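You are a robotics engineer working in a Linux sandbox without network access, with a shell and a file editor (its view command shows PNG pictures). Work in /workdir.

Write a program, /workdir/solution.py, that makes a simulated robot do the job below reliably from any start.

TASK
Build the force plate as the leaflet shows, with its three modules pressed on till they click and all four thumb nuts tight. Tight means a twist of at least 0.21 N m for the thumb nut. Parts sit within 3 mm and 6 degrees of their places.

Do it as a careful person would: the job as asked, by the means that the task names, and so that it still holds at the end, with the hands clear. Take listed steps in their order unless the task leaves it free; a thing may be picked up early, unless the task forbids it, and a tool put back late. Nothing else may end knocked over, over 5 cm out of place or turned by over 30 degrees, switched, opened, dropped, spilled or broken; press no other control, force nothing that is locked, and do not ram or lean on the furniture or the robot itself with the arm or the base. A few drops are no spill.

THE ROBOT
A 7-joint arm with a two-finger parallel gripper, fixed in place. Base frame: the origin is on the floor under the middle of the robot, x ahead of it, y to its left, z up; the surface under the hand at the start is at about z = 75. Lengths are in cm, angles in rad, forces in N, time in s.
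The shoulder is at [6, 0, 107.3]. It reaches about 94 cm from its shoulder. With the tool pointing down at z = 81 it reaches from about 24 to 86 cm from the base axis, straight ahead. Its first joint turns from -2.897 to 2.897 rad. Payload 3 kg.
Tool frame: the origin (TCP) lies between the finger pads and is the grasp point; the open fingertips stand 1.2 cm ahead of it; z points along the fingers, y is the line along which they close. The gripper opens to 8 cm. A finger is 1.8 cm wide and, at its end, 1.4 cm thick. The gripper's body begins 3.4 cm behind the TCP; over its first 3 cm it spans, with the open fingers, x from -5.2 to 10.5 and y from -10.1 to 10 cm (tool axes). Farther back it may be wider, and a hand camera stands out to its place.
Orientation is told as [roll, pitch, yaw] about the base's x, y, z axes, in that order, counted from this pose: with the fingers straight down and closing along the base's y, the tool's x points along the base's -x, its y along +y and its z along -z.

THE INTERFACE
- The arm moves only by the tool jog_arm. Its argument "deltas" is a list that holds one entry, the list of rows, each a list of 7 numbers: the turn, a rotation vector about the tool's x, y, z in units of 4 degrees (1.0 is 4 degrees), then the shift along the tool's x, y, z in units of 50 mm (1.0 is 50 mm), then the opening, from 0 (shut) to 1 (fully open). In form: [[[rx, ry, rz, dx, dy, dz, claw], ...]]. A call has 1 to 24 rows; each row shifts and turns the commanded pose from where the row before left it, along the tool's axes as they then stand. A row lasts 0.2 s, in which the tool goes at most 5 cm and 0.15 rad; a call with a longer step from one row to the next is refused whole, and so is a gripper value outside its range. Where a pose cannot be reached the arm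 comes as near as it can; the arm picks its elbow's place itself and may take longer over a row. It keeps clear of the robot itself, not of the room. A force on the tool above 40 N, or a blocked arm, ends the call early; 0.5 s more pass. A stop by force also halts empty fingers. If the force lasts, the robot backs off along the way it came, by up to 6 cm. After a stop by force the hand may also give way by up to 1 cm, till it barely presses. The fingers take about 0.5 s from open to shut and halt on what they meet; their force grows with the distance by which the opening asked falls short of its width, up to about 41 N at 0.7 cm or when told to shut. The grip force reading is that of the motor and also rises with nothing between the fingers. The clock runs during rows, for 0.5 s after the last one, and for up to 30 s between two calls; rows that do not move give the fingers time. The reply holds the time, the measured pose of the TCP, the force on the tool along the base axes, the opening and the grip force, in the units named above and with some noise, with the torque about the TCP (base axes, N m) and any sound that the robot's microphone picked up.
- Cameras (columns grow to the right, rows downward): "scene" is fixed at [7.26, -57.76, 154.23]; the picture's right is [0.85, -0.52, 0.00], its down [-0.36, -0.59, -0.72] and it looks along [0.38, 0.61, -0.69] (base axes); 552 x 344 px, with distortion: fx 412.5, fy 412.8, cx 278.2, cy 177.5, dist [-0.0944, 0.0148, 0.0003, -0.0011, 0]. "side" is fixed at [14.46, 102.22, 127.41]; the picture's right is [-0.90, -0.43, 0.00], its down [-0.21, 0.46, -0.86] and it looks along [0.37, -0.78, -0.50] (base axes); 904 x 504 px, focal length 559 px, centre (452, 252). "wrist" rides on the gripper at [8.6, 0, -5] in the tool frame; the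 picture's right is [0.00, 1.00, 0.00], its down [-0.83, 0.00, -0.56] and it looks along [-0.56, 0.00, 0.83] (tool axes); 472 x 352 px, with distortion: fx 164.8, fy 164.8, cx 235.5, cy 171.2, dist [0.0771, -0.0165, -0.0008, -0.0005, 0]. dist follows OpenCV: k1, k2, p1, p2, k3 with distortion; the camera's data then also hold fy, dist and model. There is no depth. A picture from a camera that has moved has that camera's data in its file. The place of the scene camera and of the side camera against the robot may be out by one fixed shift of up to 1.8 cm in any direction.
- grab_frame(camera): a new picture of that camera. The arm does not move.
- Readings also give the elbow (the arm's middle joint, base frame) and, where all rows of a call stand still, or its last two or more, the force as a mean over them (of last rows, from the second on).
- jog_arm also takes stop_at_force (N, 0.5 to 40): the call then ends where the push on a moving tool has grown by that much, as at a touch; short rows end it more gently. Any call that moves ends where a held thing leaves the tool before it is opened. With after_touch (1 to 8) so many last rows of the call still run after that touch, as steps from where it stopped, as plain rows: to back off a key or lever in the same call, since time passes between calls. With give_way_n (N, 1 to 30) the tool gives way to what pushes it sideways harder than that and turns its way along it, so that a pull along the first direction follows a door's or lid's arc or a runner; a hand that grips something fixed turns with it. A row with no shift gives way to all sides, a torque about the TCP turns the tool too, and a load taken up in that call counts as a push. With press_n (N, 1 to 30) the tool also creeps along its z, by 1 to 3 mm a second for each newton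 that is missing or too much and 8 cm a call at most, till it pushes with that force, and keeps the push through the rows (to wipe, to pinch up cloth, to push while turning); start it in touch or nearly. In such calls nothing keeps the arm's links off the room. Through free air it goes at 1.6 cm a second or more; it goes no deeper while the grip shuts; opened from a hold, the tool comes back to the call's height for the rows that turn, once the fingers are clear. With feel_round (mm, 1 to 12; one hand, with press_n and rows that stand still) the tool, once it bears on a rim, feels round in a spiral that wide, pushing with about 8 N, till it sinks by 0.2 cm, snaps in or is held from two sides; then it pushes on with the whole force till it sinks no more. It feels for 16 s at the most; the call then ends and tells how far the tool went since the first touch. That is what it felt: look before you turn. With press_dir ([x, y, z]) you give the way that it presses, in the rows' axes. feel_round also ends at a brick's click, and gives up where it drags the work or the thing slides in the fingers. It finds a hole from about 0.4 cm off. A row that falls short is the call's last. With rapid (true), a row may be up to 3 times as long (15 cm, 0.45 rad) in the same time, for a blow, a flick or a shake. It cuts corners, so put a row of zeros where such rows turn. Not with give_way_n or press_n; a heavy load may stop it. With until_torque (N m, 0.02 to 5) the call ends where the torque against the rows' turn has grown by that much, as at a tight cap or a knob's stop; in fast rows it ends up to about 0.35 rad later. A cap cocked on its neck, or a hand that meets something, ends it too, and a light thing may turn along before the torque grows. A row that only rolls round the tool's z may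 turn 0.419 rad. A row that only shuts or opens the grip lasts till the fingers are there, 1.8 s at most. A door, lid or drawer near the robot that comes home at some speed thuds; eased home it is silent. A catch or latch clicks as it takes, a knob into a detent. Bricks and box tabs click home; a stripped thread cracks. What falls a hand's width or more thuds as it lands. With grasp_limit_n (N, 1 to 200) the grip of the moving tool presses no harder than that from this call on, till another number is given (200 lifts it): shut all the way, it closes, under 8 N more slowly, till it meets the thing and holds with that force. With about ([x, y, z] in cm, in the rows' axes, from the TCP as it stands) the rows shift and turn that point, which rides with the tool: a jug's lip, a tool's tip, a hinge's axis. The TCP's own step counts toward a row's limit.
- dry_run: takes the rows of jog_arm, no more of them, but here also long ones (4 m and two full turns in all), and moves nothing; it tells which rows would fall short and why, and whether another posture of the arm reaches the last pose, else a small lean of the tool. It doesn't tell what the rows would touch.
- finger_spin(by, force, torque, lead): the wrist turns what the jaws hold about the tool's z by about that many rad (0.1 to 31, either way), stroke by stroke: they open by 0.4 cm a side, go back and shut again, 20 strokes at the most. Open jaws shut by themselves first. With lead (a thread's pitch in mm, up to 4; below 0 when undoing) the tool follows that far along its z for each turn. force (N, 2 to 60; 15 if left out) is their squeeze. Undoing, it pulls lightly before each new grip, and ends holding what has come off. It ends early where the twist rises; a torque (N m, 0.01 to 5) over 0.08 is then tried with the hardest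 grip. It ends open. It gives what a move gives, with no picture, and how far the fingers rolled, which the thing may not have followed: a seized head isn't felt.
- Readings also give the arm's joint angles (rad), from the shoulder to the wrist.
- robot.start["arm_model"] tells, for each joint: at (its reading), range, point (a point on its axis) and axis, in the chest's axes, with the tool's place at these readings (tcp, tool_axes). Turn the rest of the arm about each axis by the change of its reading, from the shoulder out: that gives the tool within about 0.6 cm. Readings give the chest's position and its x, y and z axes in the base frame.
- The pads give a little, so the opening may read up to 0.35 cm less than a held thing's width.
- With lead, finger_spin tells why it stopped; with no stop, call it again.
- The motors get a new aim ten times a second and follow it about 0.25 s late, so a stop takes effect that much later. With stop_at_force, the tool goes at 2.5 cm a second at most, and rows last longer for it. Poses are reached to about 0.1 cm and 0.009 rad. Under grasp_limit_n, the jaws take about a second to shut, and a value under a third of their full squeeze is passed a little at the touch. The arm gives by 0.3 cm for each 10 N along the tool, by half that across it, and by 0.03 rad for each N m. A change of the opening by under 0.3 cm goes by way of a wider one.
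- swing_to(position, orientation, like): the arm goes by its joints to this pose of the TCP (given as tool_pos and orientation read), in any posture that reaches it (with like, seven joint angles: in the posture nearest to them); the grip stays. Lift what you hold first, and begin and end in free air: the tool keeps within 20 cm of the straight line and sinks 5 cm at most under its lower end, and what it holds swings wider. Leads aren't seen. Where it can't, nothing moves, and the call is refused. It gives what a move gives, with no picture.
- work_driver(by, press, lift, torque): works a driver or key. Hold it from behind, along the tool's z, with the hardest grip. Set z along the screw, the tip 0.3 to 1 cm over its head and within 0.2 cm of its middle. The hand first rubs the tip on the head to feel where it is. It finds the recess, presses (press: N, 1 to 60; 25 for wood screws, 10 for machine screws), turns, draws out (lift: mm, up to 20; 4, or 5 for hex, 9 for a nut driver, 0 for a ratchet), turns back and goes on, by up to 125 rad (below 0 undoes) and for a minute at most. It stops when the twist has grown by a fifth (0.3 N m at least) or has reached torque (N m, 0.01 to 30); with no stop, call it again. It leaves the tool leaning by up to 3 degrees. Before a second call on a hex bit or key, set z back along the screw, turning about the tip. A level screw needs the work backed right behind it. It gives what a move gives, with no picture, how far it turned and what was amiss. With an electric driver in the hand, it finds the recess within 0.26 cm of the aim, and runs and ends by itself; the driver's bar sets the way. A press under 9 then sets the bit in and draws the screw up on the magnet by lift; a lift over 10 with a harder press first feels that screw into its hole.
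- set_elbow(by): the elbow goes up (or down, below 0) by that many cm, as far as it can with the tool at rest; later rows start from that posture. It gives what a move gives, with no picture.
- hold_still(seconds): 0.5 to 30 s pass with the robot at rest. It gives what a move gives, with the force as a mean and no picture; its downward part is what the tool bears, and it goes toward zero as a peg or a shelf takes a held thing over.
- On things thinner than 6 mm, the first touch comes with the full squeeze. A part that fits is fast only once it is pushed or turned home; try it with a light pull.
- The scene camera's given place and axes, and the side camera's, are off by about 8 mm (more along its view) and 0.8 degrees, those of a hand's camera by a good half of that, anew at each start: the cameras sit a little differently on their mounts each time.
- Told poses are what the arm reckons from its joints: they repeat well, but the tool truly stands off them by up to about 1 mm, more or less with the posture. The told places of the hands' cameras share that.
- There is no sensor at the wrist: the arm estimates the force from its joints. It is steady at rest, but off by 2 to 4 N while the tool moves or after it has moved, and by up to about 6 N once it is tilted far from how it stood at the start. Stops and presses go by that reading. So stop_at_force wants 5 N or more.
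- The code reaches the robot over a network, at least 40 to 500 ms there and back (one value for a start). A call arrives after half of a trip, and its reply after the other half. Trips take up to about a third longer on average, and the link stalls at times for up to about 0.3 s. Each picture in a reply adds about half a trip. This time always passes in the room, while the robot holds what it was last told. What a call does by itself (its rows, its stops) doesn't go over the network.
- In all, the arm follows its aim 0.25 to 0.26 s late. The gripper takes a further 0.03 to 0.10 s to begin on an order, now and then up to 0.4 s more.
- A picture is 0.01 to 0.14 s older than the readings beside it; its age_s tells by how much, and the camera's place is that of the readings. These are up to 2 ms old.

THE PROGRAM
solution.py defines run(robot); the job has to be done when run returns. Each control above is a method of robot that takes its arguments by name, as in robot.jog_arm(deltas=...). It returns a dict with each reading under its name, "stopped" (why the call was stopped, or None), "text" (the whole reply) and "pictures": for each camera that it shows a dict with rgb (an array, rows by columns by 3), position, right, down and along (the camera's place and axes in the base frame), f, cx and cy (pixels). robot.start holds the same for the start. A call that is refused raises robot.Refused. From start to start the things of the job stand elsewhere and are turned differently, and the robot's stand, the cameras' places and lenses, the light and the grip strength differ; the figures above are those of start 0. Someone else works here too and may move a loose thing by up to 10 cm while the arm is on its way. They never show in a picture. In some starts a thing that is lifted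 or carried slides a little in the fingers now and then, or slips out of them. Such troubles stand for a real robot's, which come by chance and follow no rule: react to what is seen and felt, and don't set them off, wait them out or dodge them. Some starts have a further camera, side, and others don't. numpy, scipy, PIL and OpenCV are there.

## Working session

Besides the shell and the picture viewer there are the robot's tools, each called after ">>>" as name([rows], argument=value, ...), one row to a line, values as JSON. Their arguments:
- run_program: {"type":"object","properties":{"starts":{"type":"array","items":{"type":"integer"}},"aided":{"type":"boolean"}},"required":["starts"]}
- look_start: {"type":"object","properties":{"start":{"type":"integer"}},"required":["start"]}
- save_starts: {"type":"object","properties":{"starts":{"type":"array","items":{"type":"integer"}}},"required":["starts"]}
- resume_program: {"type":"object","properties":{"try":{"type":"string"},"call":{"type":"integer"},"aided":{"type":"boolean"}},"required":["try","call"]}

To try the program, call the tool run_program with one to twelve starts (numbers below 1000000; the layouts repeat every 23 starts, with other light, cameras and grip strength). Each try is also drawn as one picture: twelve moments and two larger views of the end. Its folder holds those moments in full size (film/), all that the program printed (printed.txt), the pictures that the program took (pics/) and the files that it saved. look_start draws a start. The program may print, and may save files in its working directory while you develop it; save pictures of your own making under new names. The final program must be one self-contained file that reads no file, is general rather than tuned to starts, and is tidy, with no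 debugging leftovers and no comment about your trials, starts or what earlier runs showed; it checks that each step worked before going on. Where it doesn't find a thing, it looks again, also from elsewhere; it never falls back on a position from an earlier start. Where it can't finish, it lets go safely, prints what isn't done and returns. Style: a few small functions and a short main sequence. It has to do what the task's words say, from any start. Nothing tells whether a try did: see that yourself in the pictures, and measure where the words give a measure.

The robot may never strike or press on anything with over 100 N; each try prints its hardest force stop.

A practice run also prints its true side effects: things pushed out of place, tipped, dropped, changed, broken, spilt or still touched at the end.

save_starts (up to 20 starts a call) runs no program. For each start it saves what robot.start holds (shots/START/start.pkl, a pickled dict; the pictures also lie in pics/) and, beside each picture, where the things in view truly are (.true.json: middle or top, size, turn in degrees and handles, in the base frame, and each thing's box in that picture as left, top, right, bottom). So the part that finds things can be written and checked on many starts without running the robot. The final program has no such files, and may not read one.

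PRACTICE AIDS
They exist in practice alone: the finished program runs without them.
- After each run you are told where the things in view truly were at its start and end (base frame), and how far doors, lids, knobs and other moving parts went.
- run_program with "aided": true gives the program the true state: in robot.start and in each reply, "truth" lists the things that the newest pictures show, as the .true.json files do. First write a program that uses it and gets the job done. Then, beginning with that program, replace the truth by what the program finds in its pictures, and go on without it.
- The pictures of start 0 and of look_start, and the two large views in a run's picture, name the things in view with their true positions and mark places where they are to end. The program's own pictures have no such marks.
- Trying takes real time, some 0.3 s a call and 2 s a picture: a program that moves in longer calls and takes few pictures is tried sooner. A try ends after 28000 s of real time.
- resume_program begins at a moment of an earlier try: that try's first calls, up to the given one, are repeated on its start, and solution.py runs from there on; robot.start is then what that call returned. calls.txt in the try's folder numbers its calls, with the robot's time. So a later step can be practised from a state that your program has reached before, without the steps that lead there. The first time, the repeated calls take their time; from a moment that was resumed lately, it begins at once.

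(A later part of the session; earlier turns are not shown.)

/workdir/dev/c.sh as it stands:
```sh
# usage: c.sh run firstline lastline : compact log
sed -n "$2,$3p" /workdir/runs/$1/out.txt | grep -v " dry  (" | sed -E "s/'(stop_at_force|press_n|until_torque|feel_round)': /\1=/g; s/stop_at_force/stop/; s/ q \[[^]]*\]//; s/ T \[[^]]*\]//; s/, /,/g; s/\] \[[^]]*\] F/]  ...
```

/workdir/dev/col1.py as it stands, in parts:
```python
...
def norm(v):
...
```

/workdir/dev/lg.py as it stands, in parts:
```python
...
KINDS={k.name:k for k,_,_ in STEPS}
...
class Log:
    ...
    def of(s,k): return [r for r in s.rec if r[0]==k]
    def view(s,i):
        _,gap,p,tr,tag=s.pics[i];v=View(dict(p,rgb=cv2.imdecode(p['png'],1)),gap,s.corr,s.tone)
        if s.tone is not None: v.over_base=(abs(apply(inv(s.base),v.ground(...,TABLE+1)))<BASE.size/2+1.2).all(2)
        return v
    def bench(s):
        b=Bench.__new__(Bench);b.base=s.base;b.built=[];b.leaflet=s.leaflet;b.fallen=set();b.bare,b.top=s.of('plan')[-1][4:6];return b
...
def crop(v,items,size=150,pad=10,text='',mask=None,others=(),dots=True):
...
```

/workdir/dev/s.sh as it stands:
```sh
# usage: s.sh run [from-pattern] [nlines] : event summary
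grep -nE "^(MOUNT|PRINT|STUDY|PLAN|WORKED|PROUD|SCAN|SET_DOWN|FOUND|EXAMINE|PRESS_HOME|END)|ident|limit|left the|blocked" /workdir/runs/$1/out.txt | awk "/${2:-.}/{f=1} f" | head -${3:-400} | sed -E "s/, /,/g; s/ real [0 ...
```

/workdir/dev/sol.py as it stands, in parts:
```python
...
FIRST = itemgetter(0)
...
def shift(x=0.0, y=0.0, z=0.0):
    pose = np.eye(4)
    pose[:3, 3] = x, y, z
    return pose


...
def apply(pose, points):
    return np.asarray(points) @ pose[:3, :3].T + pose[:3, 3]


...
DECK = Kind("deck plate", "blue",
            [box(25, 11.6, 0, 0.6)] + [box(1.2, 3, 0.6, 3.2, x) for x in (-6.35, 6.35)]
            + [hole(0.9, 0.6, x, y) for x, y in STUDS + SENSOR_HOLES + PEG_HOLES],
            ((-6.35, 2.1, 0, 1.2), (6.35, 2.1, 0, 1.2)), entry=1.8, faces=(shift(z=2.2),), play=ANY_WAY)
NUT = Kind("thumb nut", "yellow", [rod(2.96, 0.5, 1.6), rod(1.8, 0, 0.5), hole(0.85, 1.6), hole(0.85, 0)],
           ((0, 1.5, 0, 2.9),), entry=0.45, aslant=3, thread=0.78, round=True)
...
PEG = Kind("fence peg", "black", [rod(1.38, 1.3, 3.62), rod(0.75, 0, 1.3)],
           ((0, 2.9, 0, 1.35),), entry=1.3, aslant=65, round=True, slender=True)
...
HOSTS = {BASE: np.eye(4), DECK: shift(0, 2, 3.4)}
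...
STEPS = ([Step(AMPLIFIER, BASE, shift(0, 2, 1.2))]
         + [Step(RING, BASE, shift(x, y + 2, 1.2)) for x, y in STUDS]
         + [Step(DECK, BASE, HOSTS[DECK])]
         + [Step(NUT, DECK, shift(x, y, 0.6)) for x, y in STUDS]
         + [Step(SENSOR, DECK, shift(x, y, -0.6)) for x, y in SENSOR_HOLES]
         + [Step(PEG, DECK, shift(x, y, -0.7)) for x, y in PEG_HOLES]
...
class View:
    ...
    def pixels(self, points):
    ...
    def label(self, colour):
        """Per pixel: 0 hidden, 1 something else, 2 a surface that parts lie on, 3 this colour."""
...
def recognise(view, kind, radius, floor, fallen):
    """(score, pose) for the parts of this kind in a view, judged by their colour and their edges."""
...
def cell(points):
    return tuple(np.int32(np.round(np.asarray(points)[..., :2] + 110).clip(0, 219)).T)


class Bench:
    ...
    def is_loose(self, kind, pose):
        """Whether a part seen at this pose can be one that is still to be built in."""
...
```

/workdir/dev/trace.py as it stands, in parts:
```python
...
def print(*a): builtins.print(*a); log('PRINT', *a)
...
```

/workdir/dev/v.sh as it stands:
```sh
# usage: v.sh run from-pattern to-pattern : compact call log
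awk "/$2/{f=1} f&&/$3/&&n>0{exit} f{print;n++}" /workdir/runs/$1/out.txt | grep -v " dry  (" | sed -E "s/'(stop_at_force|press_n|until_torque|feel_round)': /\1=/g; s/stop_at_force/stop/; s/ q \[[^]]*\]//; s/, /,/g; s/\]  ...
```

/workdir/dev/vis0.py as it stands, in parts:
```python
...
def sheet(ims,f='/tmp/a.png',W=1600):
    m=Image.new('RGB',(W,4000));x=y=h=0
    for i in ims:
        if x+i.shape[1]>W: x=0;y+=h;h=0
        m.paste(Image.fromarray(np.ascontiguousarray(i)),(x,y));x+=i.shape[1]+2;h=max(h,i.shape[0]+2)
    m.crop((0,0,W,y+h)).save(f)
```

View /tmp/a.png

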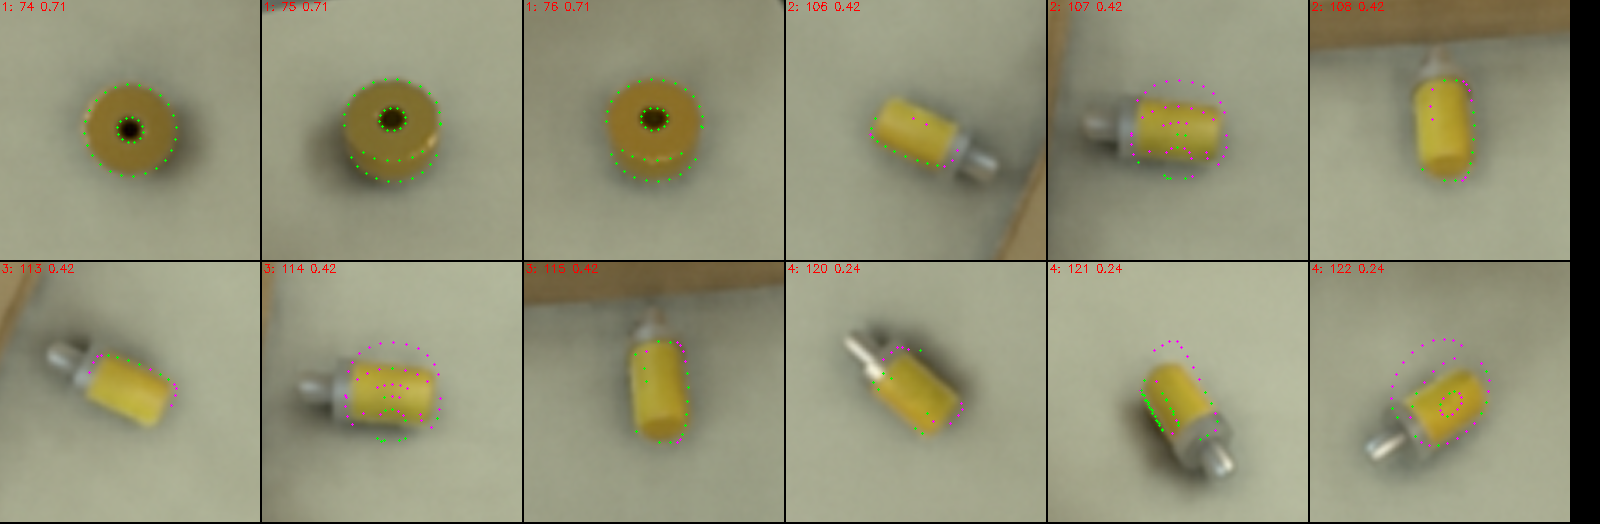

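```bash
cd /workdir/dev && cat > t36.py <<'E'
# usage: t36.py run x y z first last : crops round a point in the nearest views
from lg import *
L=Log(sys.argv[1]);p=np.array([float(a) for a in sys.argv[2:5]]);k=[v for n,v in KINDS.items() if sys.argv[7] in n][0]
V=[(i,L.view(i)) for i in range(int(sys.argv[5]),int(sys.argv[6]))]
V=[(i,v) for i,v in V if (v.pixels(p[None])>10).all() and (v.pixels(p[None])<v.size-10).all()]
V=sorted(sorted(V,key=lambda a:norm(a[1].camera[:3,3]-p))[:6],key=FIRST)
T=shift(*(p-k.middle))
sheet([crop(v,[(k,T)],size=260,pad=28,text=str(i),dots=False) for i,v in V]+[crop(v,[(k,T)],size=260,pad=28,dots=False,mask=v.label(k.colour)/3) for i,v in V])
E
rm -f /tmp/a.png; bash c.sh 023_start73 438 461 | cut -c1-130; OMP_NUM_THREADS=1 python t36.py 023_start73 41.1 50.5 80.3 55 106 nut
```

```text
 #307 8 [46.36,33.92,81.05] F [0.2,-1.2,-0.7] g 4.45 0.1 
P62 
 #309 9 {stop=10} [46.32,33.92,76.5] F [0.4,1.3,1.3] g 4.45 0.1 
 short -0.03
 #310 1 [46.32,33.93,76.5] F [0.6,1.2,0.8] g 2.92 32.1 
 #311 5 [46.29,33.92,81.45] F [0.3,-1.0,-2.5] g 2.92 32.1 
PUT_IN 7 thumb nut t 483.7 real 873 call 311
 #313 22 [36.15,56.75,84.13] F [-0.4,-0.7,-0.9] g 0.0 23.4 @ 19: the held thing left the tool 
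PRINT thumb nut: it slipped out of the fingers; trying again
PUT_BACK 7 t 488.2 real 878 call 313
 #314 1 [36.35,56.62,84.13] F [-0.2,-2.8,0.7] g 1.01 0.1 
 #315 3 [36.36,56.56,89.15] F [1.2,0.1,-2.3] g 1.01 0.1 
 #316 1 [36.36,56.58,89.14] F [1.1,0.0,-1.8] g 1.01 0.0 
EXAMINE thumb nut [36.2 56.8 75. ] real 880
 #318 5 [32.55,55.39,88.33] F [2.2,0.5,2.2] g 7.99 0.0 
P63 
 ident [(0.69,[22.1,57.4,77.3]),(0.15,[41.1,50.5,80.5])]
 #321 6 [18.56,56.05,88.32] F [0.0,0.4,1.1] g 7.99 0.0 
P64 
 ident []
FOUND thumb nut None
```

View /tmp/a.png

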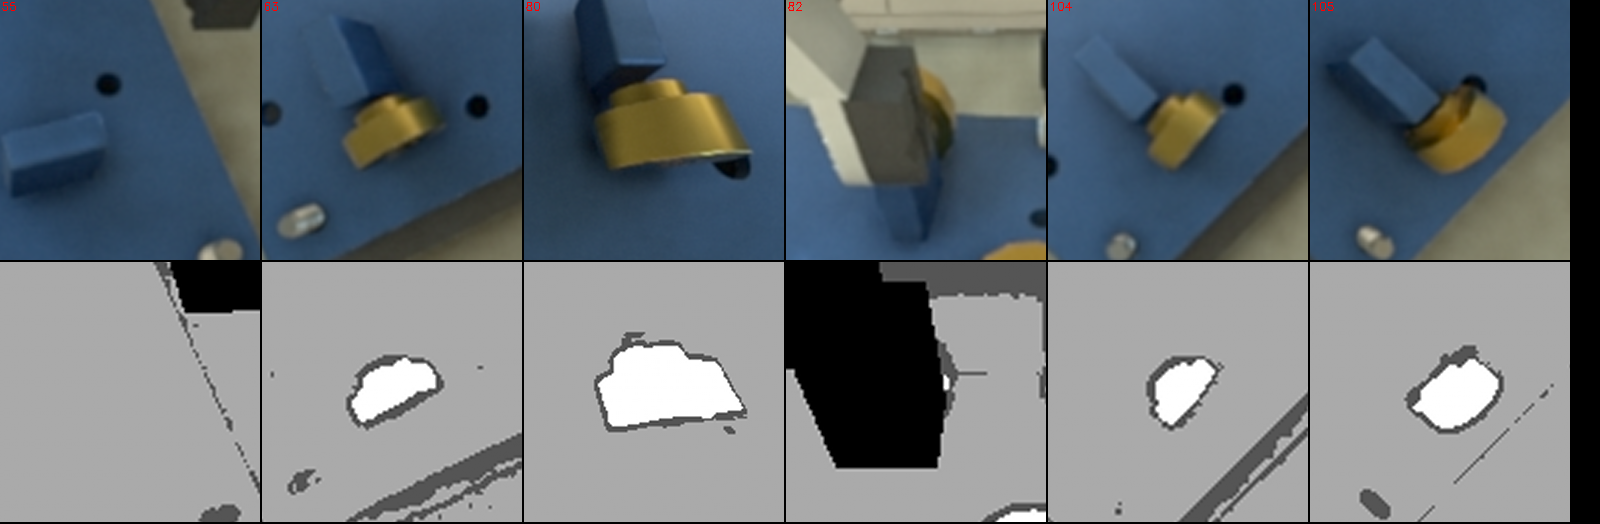

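```bash
cd /workdir/dev && bash s.sh 023_start72 "PRINT thumb" 40 | grep -v "EXAMINE\|ident" | head -19| cut -c1-110; echo ...;  bash s.sh 023_start72 "PRINT fence" 400 | grep -E "MOUNT|SCAN|STUDY|PRINT|6[23]\.[0-9],(49|50|51)\." | head -24 | cut -c1-130; rm -f /tmp/a.png; OMP_NUM_THREADS=1 python t36.py 023_start72 63.2 50.3 75.7 200 330 peg
```

```text
296:PRINT thumb nut: it slipped out of the fingers; trying again
319:STUDY thumb nut 5 score 0.63 [61.19,23.08,74.57] [0.0,0.0,-168.5] low -0.43
320:FOUND thumb nut [61.19,23.08,74.57] [0.0,0.0,-168.5]
322:PLAN thumb nut 76 cost 0.0 [22.7,59.8,76.5,33.8,-0.0,-0.0] open 4.5 
339:WORKED thumb nut 0.03 [0.04,0.01,-0.03,0.05,-0.03,0.16]
346:PROUD thumb nut -0.42 [0.33,0.55]
410:PROUD thumb nut 0.56 [0.61,0.58]
411:PRINT thumb nut: it stands proud of its seat; trying again
420:PROUD thumb nut -0.51 [0.64,0.6]
423:PROUD thumb nut -0.48 [0.54,0.58]
487:PROUD thumb nut 0.58 [0.59,0.62]
488:PRINT thumb nut: it stands proud of its seat; trying again
497:PROUD thumb nut -0.49 [0.58,0.5]
500:PROUD thumb nut -0.49 [0.64,0.62]
564:PROUD thumb nut 0.61 [0.62,0.56]
565:PRINT thumb nut: it stands proud of its seat; trying again
574:PROUD thumb nut -0.45 [0.69,0.69]
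577:PROUD thumb nut -0.44 [0.68,0.62]
641:PROUD thumb nut -0.51 [0.6,0.59]
...
1085:PRINT fence peg: it slipped out of the fingers; trying again
1122:STUDY fence peg 5 score 0.62 [71.31,15.11,75.05] [0.0,0.0,163.6] low 0.05
1149:MOUNT 13 fence peg t 1686.8 call 875
1176:STUDY fence peg 5 score 0.19 [57.43,47.58,78.91] [36.3,90.0,0.0] low 2.03
1200:STUDY fence peg 5 score 0.66 [67.5,22.23,75.0] [0.0,0.0,153.4] low 0.00
1226:MOUNT 14 fence peg t 1780.4 call 930
1245:STUDY fence peg 5 score 0.65 [31.79,27.22,75.02] [0.0,0.0,-155.5] low 0.02
1271:MOUNT 15 fence peg t 1833.2 call 960
1294:STUDY fence peg 5 score 0.15 [62.23,41.72,76.93] [-63.9,90.0,0.0] low 0.05
1306:SCAN 0.0
1372:STUDY fence peg 5 score 0.18 [62.57,45.46,78.61] [180.0,60.3,99.1] low 0.02
1382: ident [(0.31,[46.3,43.9,81.5]),(0.3,[62.2,49.3,77.5]),(0.15,[58.4,35.1,78.7])]
1420:SCAN 0.5
1503:SCAN 0.25
1578:STUDY fence peg 5 score 0.18 [62.51,44.13,78.69] [0.0,78.8,147.7] low 2.07
1616:PRINT FAILED 15 fence peg no fence peg was found
1621:MOUNT 16 backing board t 2179.7 call 1219
1655:MOUNT 17 pine test piece t 2211.8 call 1239
1671:PRINT pine test piece: it slipped out of the fingers; trying again
1694:STUDY pine test piece 5 score 0.66 [8.58,46.39,74.95] [-0.4,0.1,-37.3] low -0.07
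1721:MOUNT 18 battery module t 2288.0 call 1282
1757:MOUNT 19 radio module t 2324.7 call 1304
1793:PRINT The force plate is built.Traceback (most recent call last):
  File "/workdir/dev/t36.py", line 4, in <module>
    V=[(i,L.view(i)) for i in range(int(sys.argv[5]),int(sys.argv[6]))]
          ~~~~~~^^^
  File "/workdir/dev/lg.py", line 15, in view
    _,gap,p,tr,tag=s.pics[i];v=View(dict(p,rgb=cv2.imdecode(p['png'],1)),gap,s.corr,s.tone)
                   ~~~~~~^^^
IndexError: list index out of range
```

View /tmp/a.png

```text
The path /tmp/a.png does not exist. Please provide a valid path.
```

```bash
cd /workdir/dev && sed -i 's/int(sys.argv\[6\]))\]/min(int(sys.argv[6]),len(L.pics)))]/' t36.py && export OMP_NUM_THREADS=1 && python t36.py 023_start72 63.2 50.3 75.7 150 330 peg && cp /tmp/a.png /tmp/b.png && cat > /tmp/t.py <<'E'
from lg import *
L=Log('023_start72');_,i,n,name,g,f,(s,T)=L.of('study')[0]
ims=[crop(L.view(i+m),[(NUT,T)],size=260,pad=15,text=str(i+m)) for m in (0,1,2)]
for r in [r for r in L.of('proud') if r[2]==6][:3]: ims.append(crop(L.view(r[1]),[(NUT,r[3]@HOSTS[DECK]@STEPS[6].seat)],size=260,pad=15,dots=False))
sheet(ims);cv2.imwrite('/tmp/a.png',np.vstack([cv2.imread('/tmp/b.png'),cv2.imread('/tmp/a.png')]))
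E
PYTHONPATH=. python /tmp/t.py
```

```text
Traceback (most recent call last):
  File "/tmp/t.py", line 1, in <module>
    from lg import *
  File "/workdir/dev/lg.py", line 2, in <module>
    from sol import *
  File "/workdir/dev/sol.py", line 13, in <module>
    import cv2
ModuleNotFoundError: No module named 'cv2'
```

View /tmp/a.png

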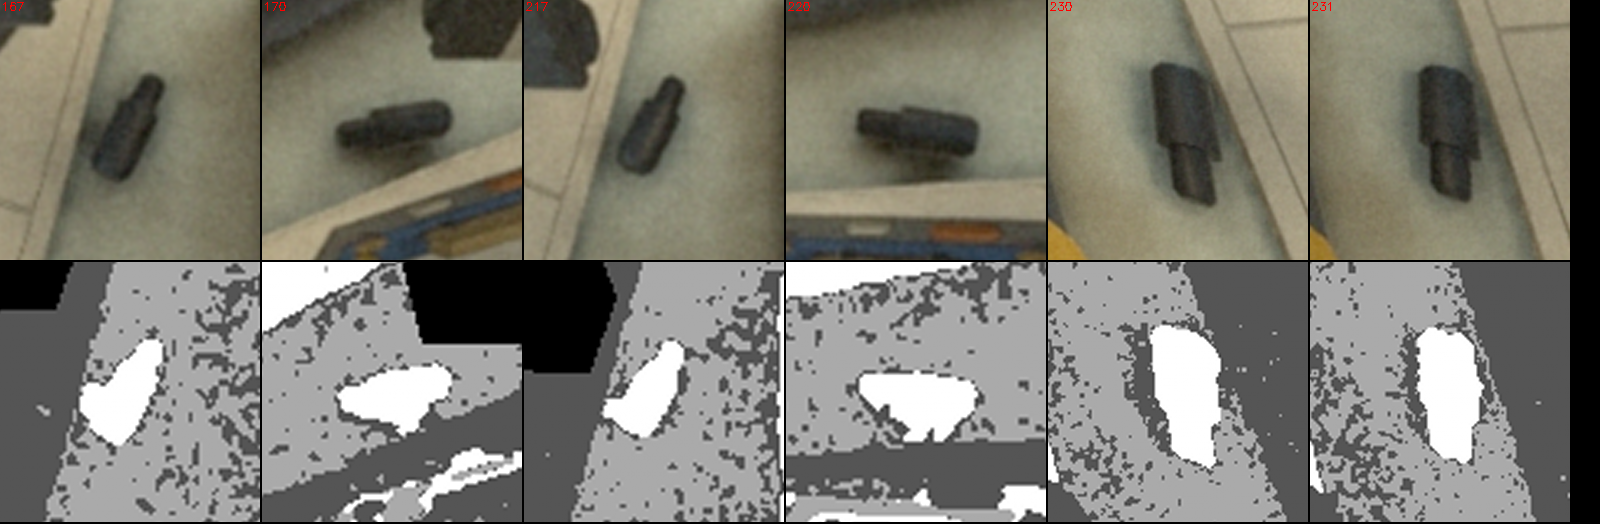

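```bash
cd /workdir/dev && export OMP_NUM_THREADS=1 && rm -f /tmp/a.png && sed 's/;cv2.imwrite.*//' /tmp/t.py > t0.py && cat >> t0.py <<'E'
b=L.bench();b.built=STEPS[:15];p=np.array([63.2,50.3,75.7])
print(norm((b.leaflet-p)[:,:2],axis=1).min(),b.top[cell(p)])
for i in (167,170,217,228,230,231):
    v=L.view(i);print(i,[(round(float(s),2),apply(T,PEG.middle).round(1).tolist(),round(T[2,2],1),b.is_loose(PEG,T)) for s,T in recognise(v,PEG,32,b.floor,True) if norm(T[:3,3]-p)<5])
E
python t0.py | sed 's/np.float64//g'
```

```text
0.3711966659242653 1
167 [(0.66, [63.0, 50.8, 75.7], (0.0), False)]
170 [(0.55, [62.8, 50.8, 75.7], (-0.0), False)]
217 [(0.7, [63.0, 50.8, 75.7], (-0.0), False)]
228 []
230 [(0.43, [63.0, 51.0, 75.7], (-0.0), False)]
231 [(0.53, [63.0, 50.9, 75.7], (0.0), False)]
```

View /tmp/a.png

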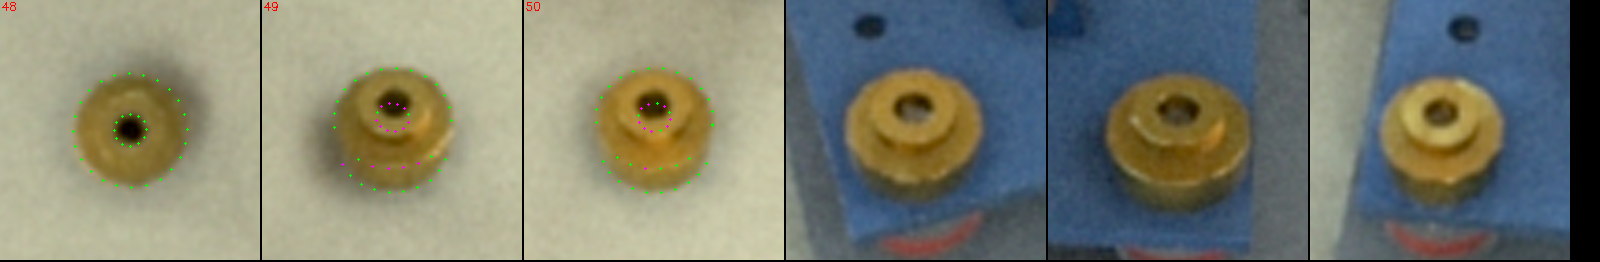

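```bash
cd /workdir/dev && sed -n 346,410p ../runs/023_start72/out.txt | grep -c "torque against"; sed -n 346,410p ../runs/023_start72/out.txt | grep until | tail -1 | cut -c1-190;  echo; bash c.sh 023_start70 860 880 | cut -c1-150; echo; bash c.sh 023_start62 977 985 | cut -c1-150; bash s.sh 023_start65 "PRINT vibration" 60 | grep -E "STUDY|PLAN|PRINT" | head -16 | cut -c1-110
```

```text
0
 #290 17 {'until_torque': 0.26} 526.3 [38.98, 48.31, 80.79] [0.002, 0.0, -0.602] F [-0.3, -0.1, 5.7] T [-0.05, -0.06, -0.1] g 2.82 43.9 q [-0.1, 2.1, 0.2, 0.5, 1.5]  {'hardest press of base,

FOUND vibration sensor [60.29,39.81,76.1] [180.0,87.0,12.5]
APPROACH 11 vibration sensor t 1033.4 real 1681 call 643
PLAN vibration sensor 11 cost [39.5,65.5,77.2,152.2,11.7,5.2] open 8.0 STAGE
 #645 8 [56.43,41.64,81.58] F [0.8,0.9,0.2] g 7.94 0.1 
P109 
 #647 10 {stop=10} [56.53,41.6,77.11] F [0.6,1.2,-0.9] g 7.94 0.1 
 short -0.00
 #648 1 [56.93,41.87,77.48] F [0.2,2.6,-0.5] g 1.82 0.0 @ 1: the force on the tool passed its limit at 40 N (the readings are from after the stop) 
 #649 5 [56.33,41.93,81.01] F [-5.5,3.3,-36.7] g 0.0 31.4 
PRINT vibration sensor: it slipped out of the fingers; trying again
PUT_BACK 11 t 1047.1 real 1705 call 649
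 #650 1 [56.42,41.93,81.18] F [-5.3,3.4,-33.0] g 0.0 0.1 
 #651 3 [56.5,41.73,80.78] F [9.9,1.2,-26.1] g 0.0 0.1 @ 2: the force on the tool passed its limit at 40 N (the readings are from after the stop) 
 #652 5 [56.26,41.97,83.42] F [1.1,0.6,1.7] g 0.27 0.1 @ 4: the force on the tool passed its limit at 42 N (the readings are from after the stop) 
EXAMINE vibration sensor [56.3 41.9 75. ] real 1758
 #654 8 [52.22,41.78,88.17] F [1.3,-1.0,-1.3] g 8.02 0.0 
P110 
 ident [(0.86,[59.4,41.4,75.9]),(0.12,[45.7,35.4,77.1])]

PRESS_HOME 18 battery module t 1135.6 real 1871 call 676
 #678 6 [42.53,28.72,82.26] F [0.5,0.5,0.5] g 0.0 32.3 
 #679 4 {stop=7} [42.54,28.74,80.73] F [2.8,1.3,1.6] g 0.0 32.7 @ 4: FORCE 
 short 0.33
 #680 4 {press_n=28} [42.55,28.42,80.41] F [-7.4,-16.0,27.6] g 0.0 32.4 {'heard': 'snap'} 
 #681 1 [42.58,28.65,80.42] F [0.8,0.8,3.5] g 0.0 0.1 @ 1: the force on the tool passed its limit at 40 N (the readings are from after the stop) 
 #682 3 [42.54,28.59,85.35] F [1.5,1.3,0.7] g 0.0 0.0 
 #683 1 [42.56,28.59,85.37] F [1.3,0.1,0.3] g 7.96 0.0 
743:PRINT vibration sensor: it slipped out of the fingers; trying again
770:STUDY vibration sensor 5 score 0.47 [62.83,29.66,76.07] [180.0,87.0,-68.3] low 0.04
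773:PLAN vibration sensor 20 cost 28.7 [30.1,67.1,77.2,82.3,11.0,6.5] open 8.0 STAGE
779:PRINT vibration sensor: something is in the way of the fingers; trying again
802:STUDY vibration sensor 5 score 0.46 [62.84,29.68,76.1] [-180.0,87.0,-68.1] low 0.07
805:PLAN vibration sensor 24 cost 28.9 [30.2,67.1,77.2,82.5,11.0,6.5] open 8.0 STAGE
811:PRINT vibration sensor: something is in the way of the fingers; trying again
834:STUDY vibration sensor 5 score 0.41 [62.84,29.7,76.11] [-180.0,87.0,-68.1] low 0.08
837:PLAN vibration sensor 23 cost 31.4 [30.2,67.2,77.2,83.1,20.8,5.2] open 8.0 STAGE
843:PRINT vibration sensor: something is in the way of the fingers; trying again
866:STUDY vibration sensor 5 score 0.46 [62.85,29.69,76.11] [180.0,87.0,-68.0] low 0.08
869:PLAN vibration sensor 29 cost 25.6 [30.2,67.1,77.2,83.3,20.8,5.3] open 8.0 STAGE
878:PRINT vibration sensor: the fingers did not get a good hold; trying again
901:STUDY vibration sensor 5 score 0.64 [60.33,31.0,76.07] [-180.0,87.0,-171.6] low 0.04
904:PLAN vibration sensor 83 cost 10.3 [26.7,64.8,76.6,161.8,9.4,28.5] open 8.0 
912:PRINT vibration sensor: it slipped out of the fingers; trying again
```

```bash
cd /workdir/dev && grep -ho "{'hardest press[^}]*}" ../runs/0*/out.txt | sort | uniq -c | head -5; grep -lc "hardest press" ../runs/0*/out.txt; for s in 51 52 72; do echo == $s; bash v.sh 023_start$s "^MOUNT 15" "^MOUNT 18" | grep -E "^(HELD|HOST|WORKED|PROUD|PLAN|FOUND (b|p))" | tail -16 | grep -v "FOUND\|HELD" | cut -c1-100; done
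```

```text
    757 {'hardest press of base, trunk or arm so far': '34 N'}
../runs/023_start72/out.txt
== 51
HOST deck plate [0.68] [-0.03,0.03,0.12,0.03,-0.02,-0.13]
WORKED backing board -0.28 [-0.3,-0.15,0.28,-0.33,-8.49,-0.16]
HOST deck plate [0.69] [-0.15,-0.05,-0.01,-0.02,0.04,0.18]
HOST deck plate [0.8] [-0.16,0.06,-0.02,-0.02,0.0,0.03]
PROUD backing board -0.04 [0.96,0.75]
PLAN pine test piece 10 cost 45.1 [54.1,82.2,79.1,79.8,-1.4,-7.9] open 5.5 
HOST deck plate [0.92] [0.0,-0.04,-0.01,-0.01,0.0,-0.05]
WORKED pine test piece 0.45 [0.33,-0.33,-0.45,0.29,-0.5,-1.01]
HOST deck plate [0.85] [-0.01,-0.03,-0.0,-0.0,-0.0,0.09]
WORKED pine test piece -0.18 [0.07,-0.18,0.18,0.18,1.5,-0.35]
HOST deck plate [0.94] [-0.02,0.01,0.0,-0.0,-0.0,-0.09]
PROUD pine test piece -0.15 [0.95,0.54]
== 52
HOST deck plate [0.9] [-0.02,-0.04,0.05,-0.01,0.02,-0.01]
PROUD fence peg 0.07 [0.6,0.43]
PLAN backing board 37 cost 0.8 [83.4,54.2,76.6,-32.0,-5.3,-8.5] open 6.0 
HOST deck plate [0.79] [-0.01,0.11,0.03,0.0,0.01,-0.26]
WORKED backing board -0.01 [0.01,-0.03,0.01,0.13,0.11,0.07]
HOST deck plate [0.82] [-0.03,-0.0,0.06,0.01,0.01,0.13]
PROUD backing board -0.05 [0.94,0.93]
PLAN pine test piece 18 cost 0.0 [55.6,40.1,77.9,55.0,-0.0,-0.0] open 6.0 
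HOST deck plate [0.94] [0.04,-0.03,-0.01,-0.01,0.0,0.04]
WORKED pine test piece 0.03 [0.02,-0.0,-0.03,-0.22,0.07,-0.11]
HOST deck plate [0.98] [-0.02,-0.03,-0.0,-0.0,-0.01,0.08]
PROUD pine test piece -0.15 [0.74,0.62]
== 72
PLAN backing board 29 cost 0.0 [73.3,54.7,76.5,69.7,0.0,0.0] open 6.0 
HOST deck plate [0.78] [-0.06,0.19,0.05,0.0,0.0,-1.22]
WORKED backing board -0.12 [0.15,-0.04,0.12,0.21,4.3,-1.18]
HOST deck plate [0.88] [0.02,-0.18,0.03,-0.11,-0.12,1.37]
PROUD backing board 0.0 [0.95,0.62]
PLAN pine test piece 35 cost 10.2 [86.1,47.6,79.5,64.5,0.0,0.0] open 8.0 
PLAN pine test piece 22 cost 0.0 [86.8,46.5,78.2,55.9,0.2,0.3] open 6.0 
HOST deck plate [0.79] [-0.01,0.01,0.04,-0.0,-0.01,-0.09]
WORKED pine test piece -0.02 [0.07,0.05,0.02,0.23,-0.26,0.16]
HOST deck plate [0.93] [-0.01,-0.04,0.06,-0.01,-0.0,0.03]
PROUD pine test piece -0.15 [0.92,0.49]
```

```bash
cd /workdir/dev && n=$(grep -n -m1 "hardest press" ../runs/023_start72/out.txt | cut -d: -f1); sed -n "$((n-6)),$((n+1))p" ../runs/023_start72/out.txt | sed -E 's/ T \[[^]]*\]//; s/, /,/g' | cut -c1-190; echo; bash v.sh 023_start51 "^MOUNT 16" "^MOUNT 17" | sed -E 's/ T \[[^]]*\]//' | sed -n '7,26p' | cut -c1-130; echo; bash v.sh 023_start62 "^PUT_IN 18" "^PRESS_HOME" | sed -E 's/ T \[[^]]*\]//' | tail -11 | cut -c1-130
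```

```text
HOST base [0.93] [0.02,-0.02,0.0,-0.0,-0.01,-0.07]
 #153 2  250.3 [60.6,42.25,83.17] [0.002,0.878,2.756] F [0.0,-0.8,-0.7] g 3.24 44.1 q [-1.1,1.8,0.4,0.4,-1.9]   (1.6s)
 #154 15 {'stop_at_force': 7} 252.5 [60.7,42.21,81.69] [0.004,0.871,2.747] F [1.9,0.1,0.9] g 3.24 44.3 q [-1.1,1.8,0.4,0.4,-1.9] stopped in row 7: FORCE  (4.1s)
  short 2.94
 #155 4 {'press_n': 9} 254.0 [60.69,42.21,81.69] [-0.002,0.873,2.742] F [3.2,-1.4,9.2] g 3.24 44.3 q [-1.1,1.8,0.4,0.4,-1.9]   (3.5s)
 #156 1  255.0 [60.69,42.21,81.69] [-0.005,0.875,2.74] F [4.2,-0.1,2.9] g 3.24 43.6 q [-1.1,1.8,0.4,0.4,-1.9]   (2.2s)
 #157 4 {'press_n': 10,'feel_round': 4} 258.8 [60.83,42.25,78.9] [-0.014,0.866,2.728] F [-0.3,-0.3,-0.7] g 3.24 44.1 q [-1.0,1.8,0.4,0.4,-1.8] stopped in row 4: the arm was blocked (forearm 
WORKED load ring 0.15 [0.21,-0.08,0.02,-0.03,-0.38,0.71]

PLAN backing board 35 cost 0.0 [69.2,64.0,76.5,-19.4,0.0,-0.0] open 6.0 
 #682 14  1109.1 [28.73,59.82,81.11] F [1.0,0.9,1.3] g 6.0 0.0   
 #684 10 {stop=10} 1112.0 [28.81,59.75,76.57] F [0.7,1.9,2.3] g 6.0 0.1   
  short 0.07
 #685 1  1113.4 [28.78,59.75,76.57] F [0.5,1.8,2.0] g 4.3 32.2   
 #686 5  1115.0 [28.79,59.74,81.53] F [1.3,1.1,1.1] g 4.3 32.1   
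PUT_IN 16 backing board t 1115.0 real 1742 call 686
 #688 14  1119.0 [52.08,50.73,85.73] F [1.7,0.6,-1.2] g 4.3 31.8   
HELD backing board sup 0.96 0.96 move [-0.0,0.0,0.0] [0.0,-0.0,0.0]
HOST deck plate [0.68] [-0.03,0.03,0.12,0.03,-0.02,-0.13]
 #690 2  1120.3 [51.94,50.72,83.65] F [1.8,1.0,-0.7] g 4.3 32.2   
 #691 10 {stop=7} 1122.5 [51.99,50.82,82.1] F [1.9,0.4,1.4] g 4.3 31.9 stopped in row 8: FORCE  
  short 1.41
 #692 4 {press_n=9} 1123.9 [52.0,50.85,81.75] F [0.4,0.5,6.6] g 4.3 32.1   
 #693 1  1124.7 [52.02,50.84,81.8] F [1.3,1.5,4.3] g 4.3 32.2   
 #694 4 {press_n=10,feel_round=4} 1130.6 [51.89,51.05,80.41] F [0.4,1.7,2.1] g 4.3 31.9 stopped in row 4: it sank and bears again,
WORKED backing board -0.28 [-0.3,-0.15,0.28,-0.33,-8.49,-0.16]
 #695 1  1131.6 [51.89,51.06,80.39] F [0.7,1.6,1.0] g 5.22 0.1   
 #696 3  1132.8 [51.89,51.09,85.31] F [0.3,1.7,2.0] g 5.22 0.1   
HOST deck plate [0.69] [-0.15,-0.05,-0.01,-0.02,0.04,0.18]

  short 0.71
 #669 4 {press_n=9} 1120.7 [42.58,29.03,78.85] F [3.3,5.8,7.1] g 5.16 41.4   
 #670 1  1121.5 [42.56,29.03,79.01] F [1.4,6.5,0.9] g 5.16 41.7   
 #671 4 {press_n=10,feel_round=4} 1130.5 [42.59,29.06,78.38] F [2.0,2.3,-0.3] g 5.16 42.2 stopped in row 4: it sank and bears agai
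 #672 4 {press_n=20} 1131.8 [42.59,29.06,78.38] F [-2.2,-2.4,18.7] g 5.16 42.2   
 #673 1  1132.6 [42.59,29.06,78.38] F [0.2,1.2,3.7] g 5.16 41.8   
WORKED battery module -0.00 [-0.21,-0.04,-0.02,0.08,1.13,0.05]
 #674 1  1134.5 [42.58,29.07,78.38] F [1.6,2.2,1.3] g 6.06 0.1   
 #675 3  1135.6 [42.55,28.98,83.19] F [0.7,1.8,-0.5] g 6.06 0.1   
HOST base [0.81] [-0.02,-0.05,-0.02,0.0,-0.02,0.03]
PROUD battery module 0.0 [0.86,0.96]
```

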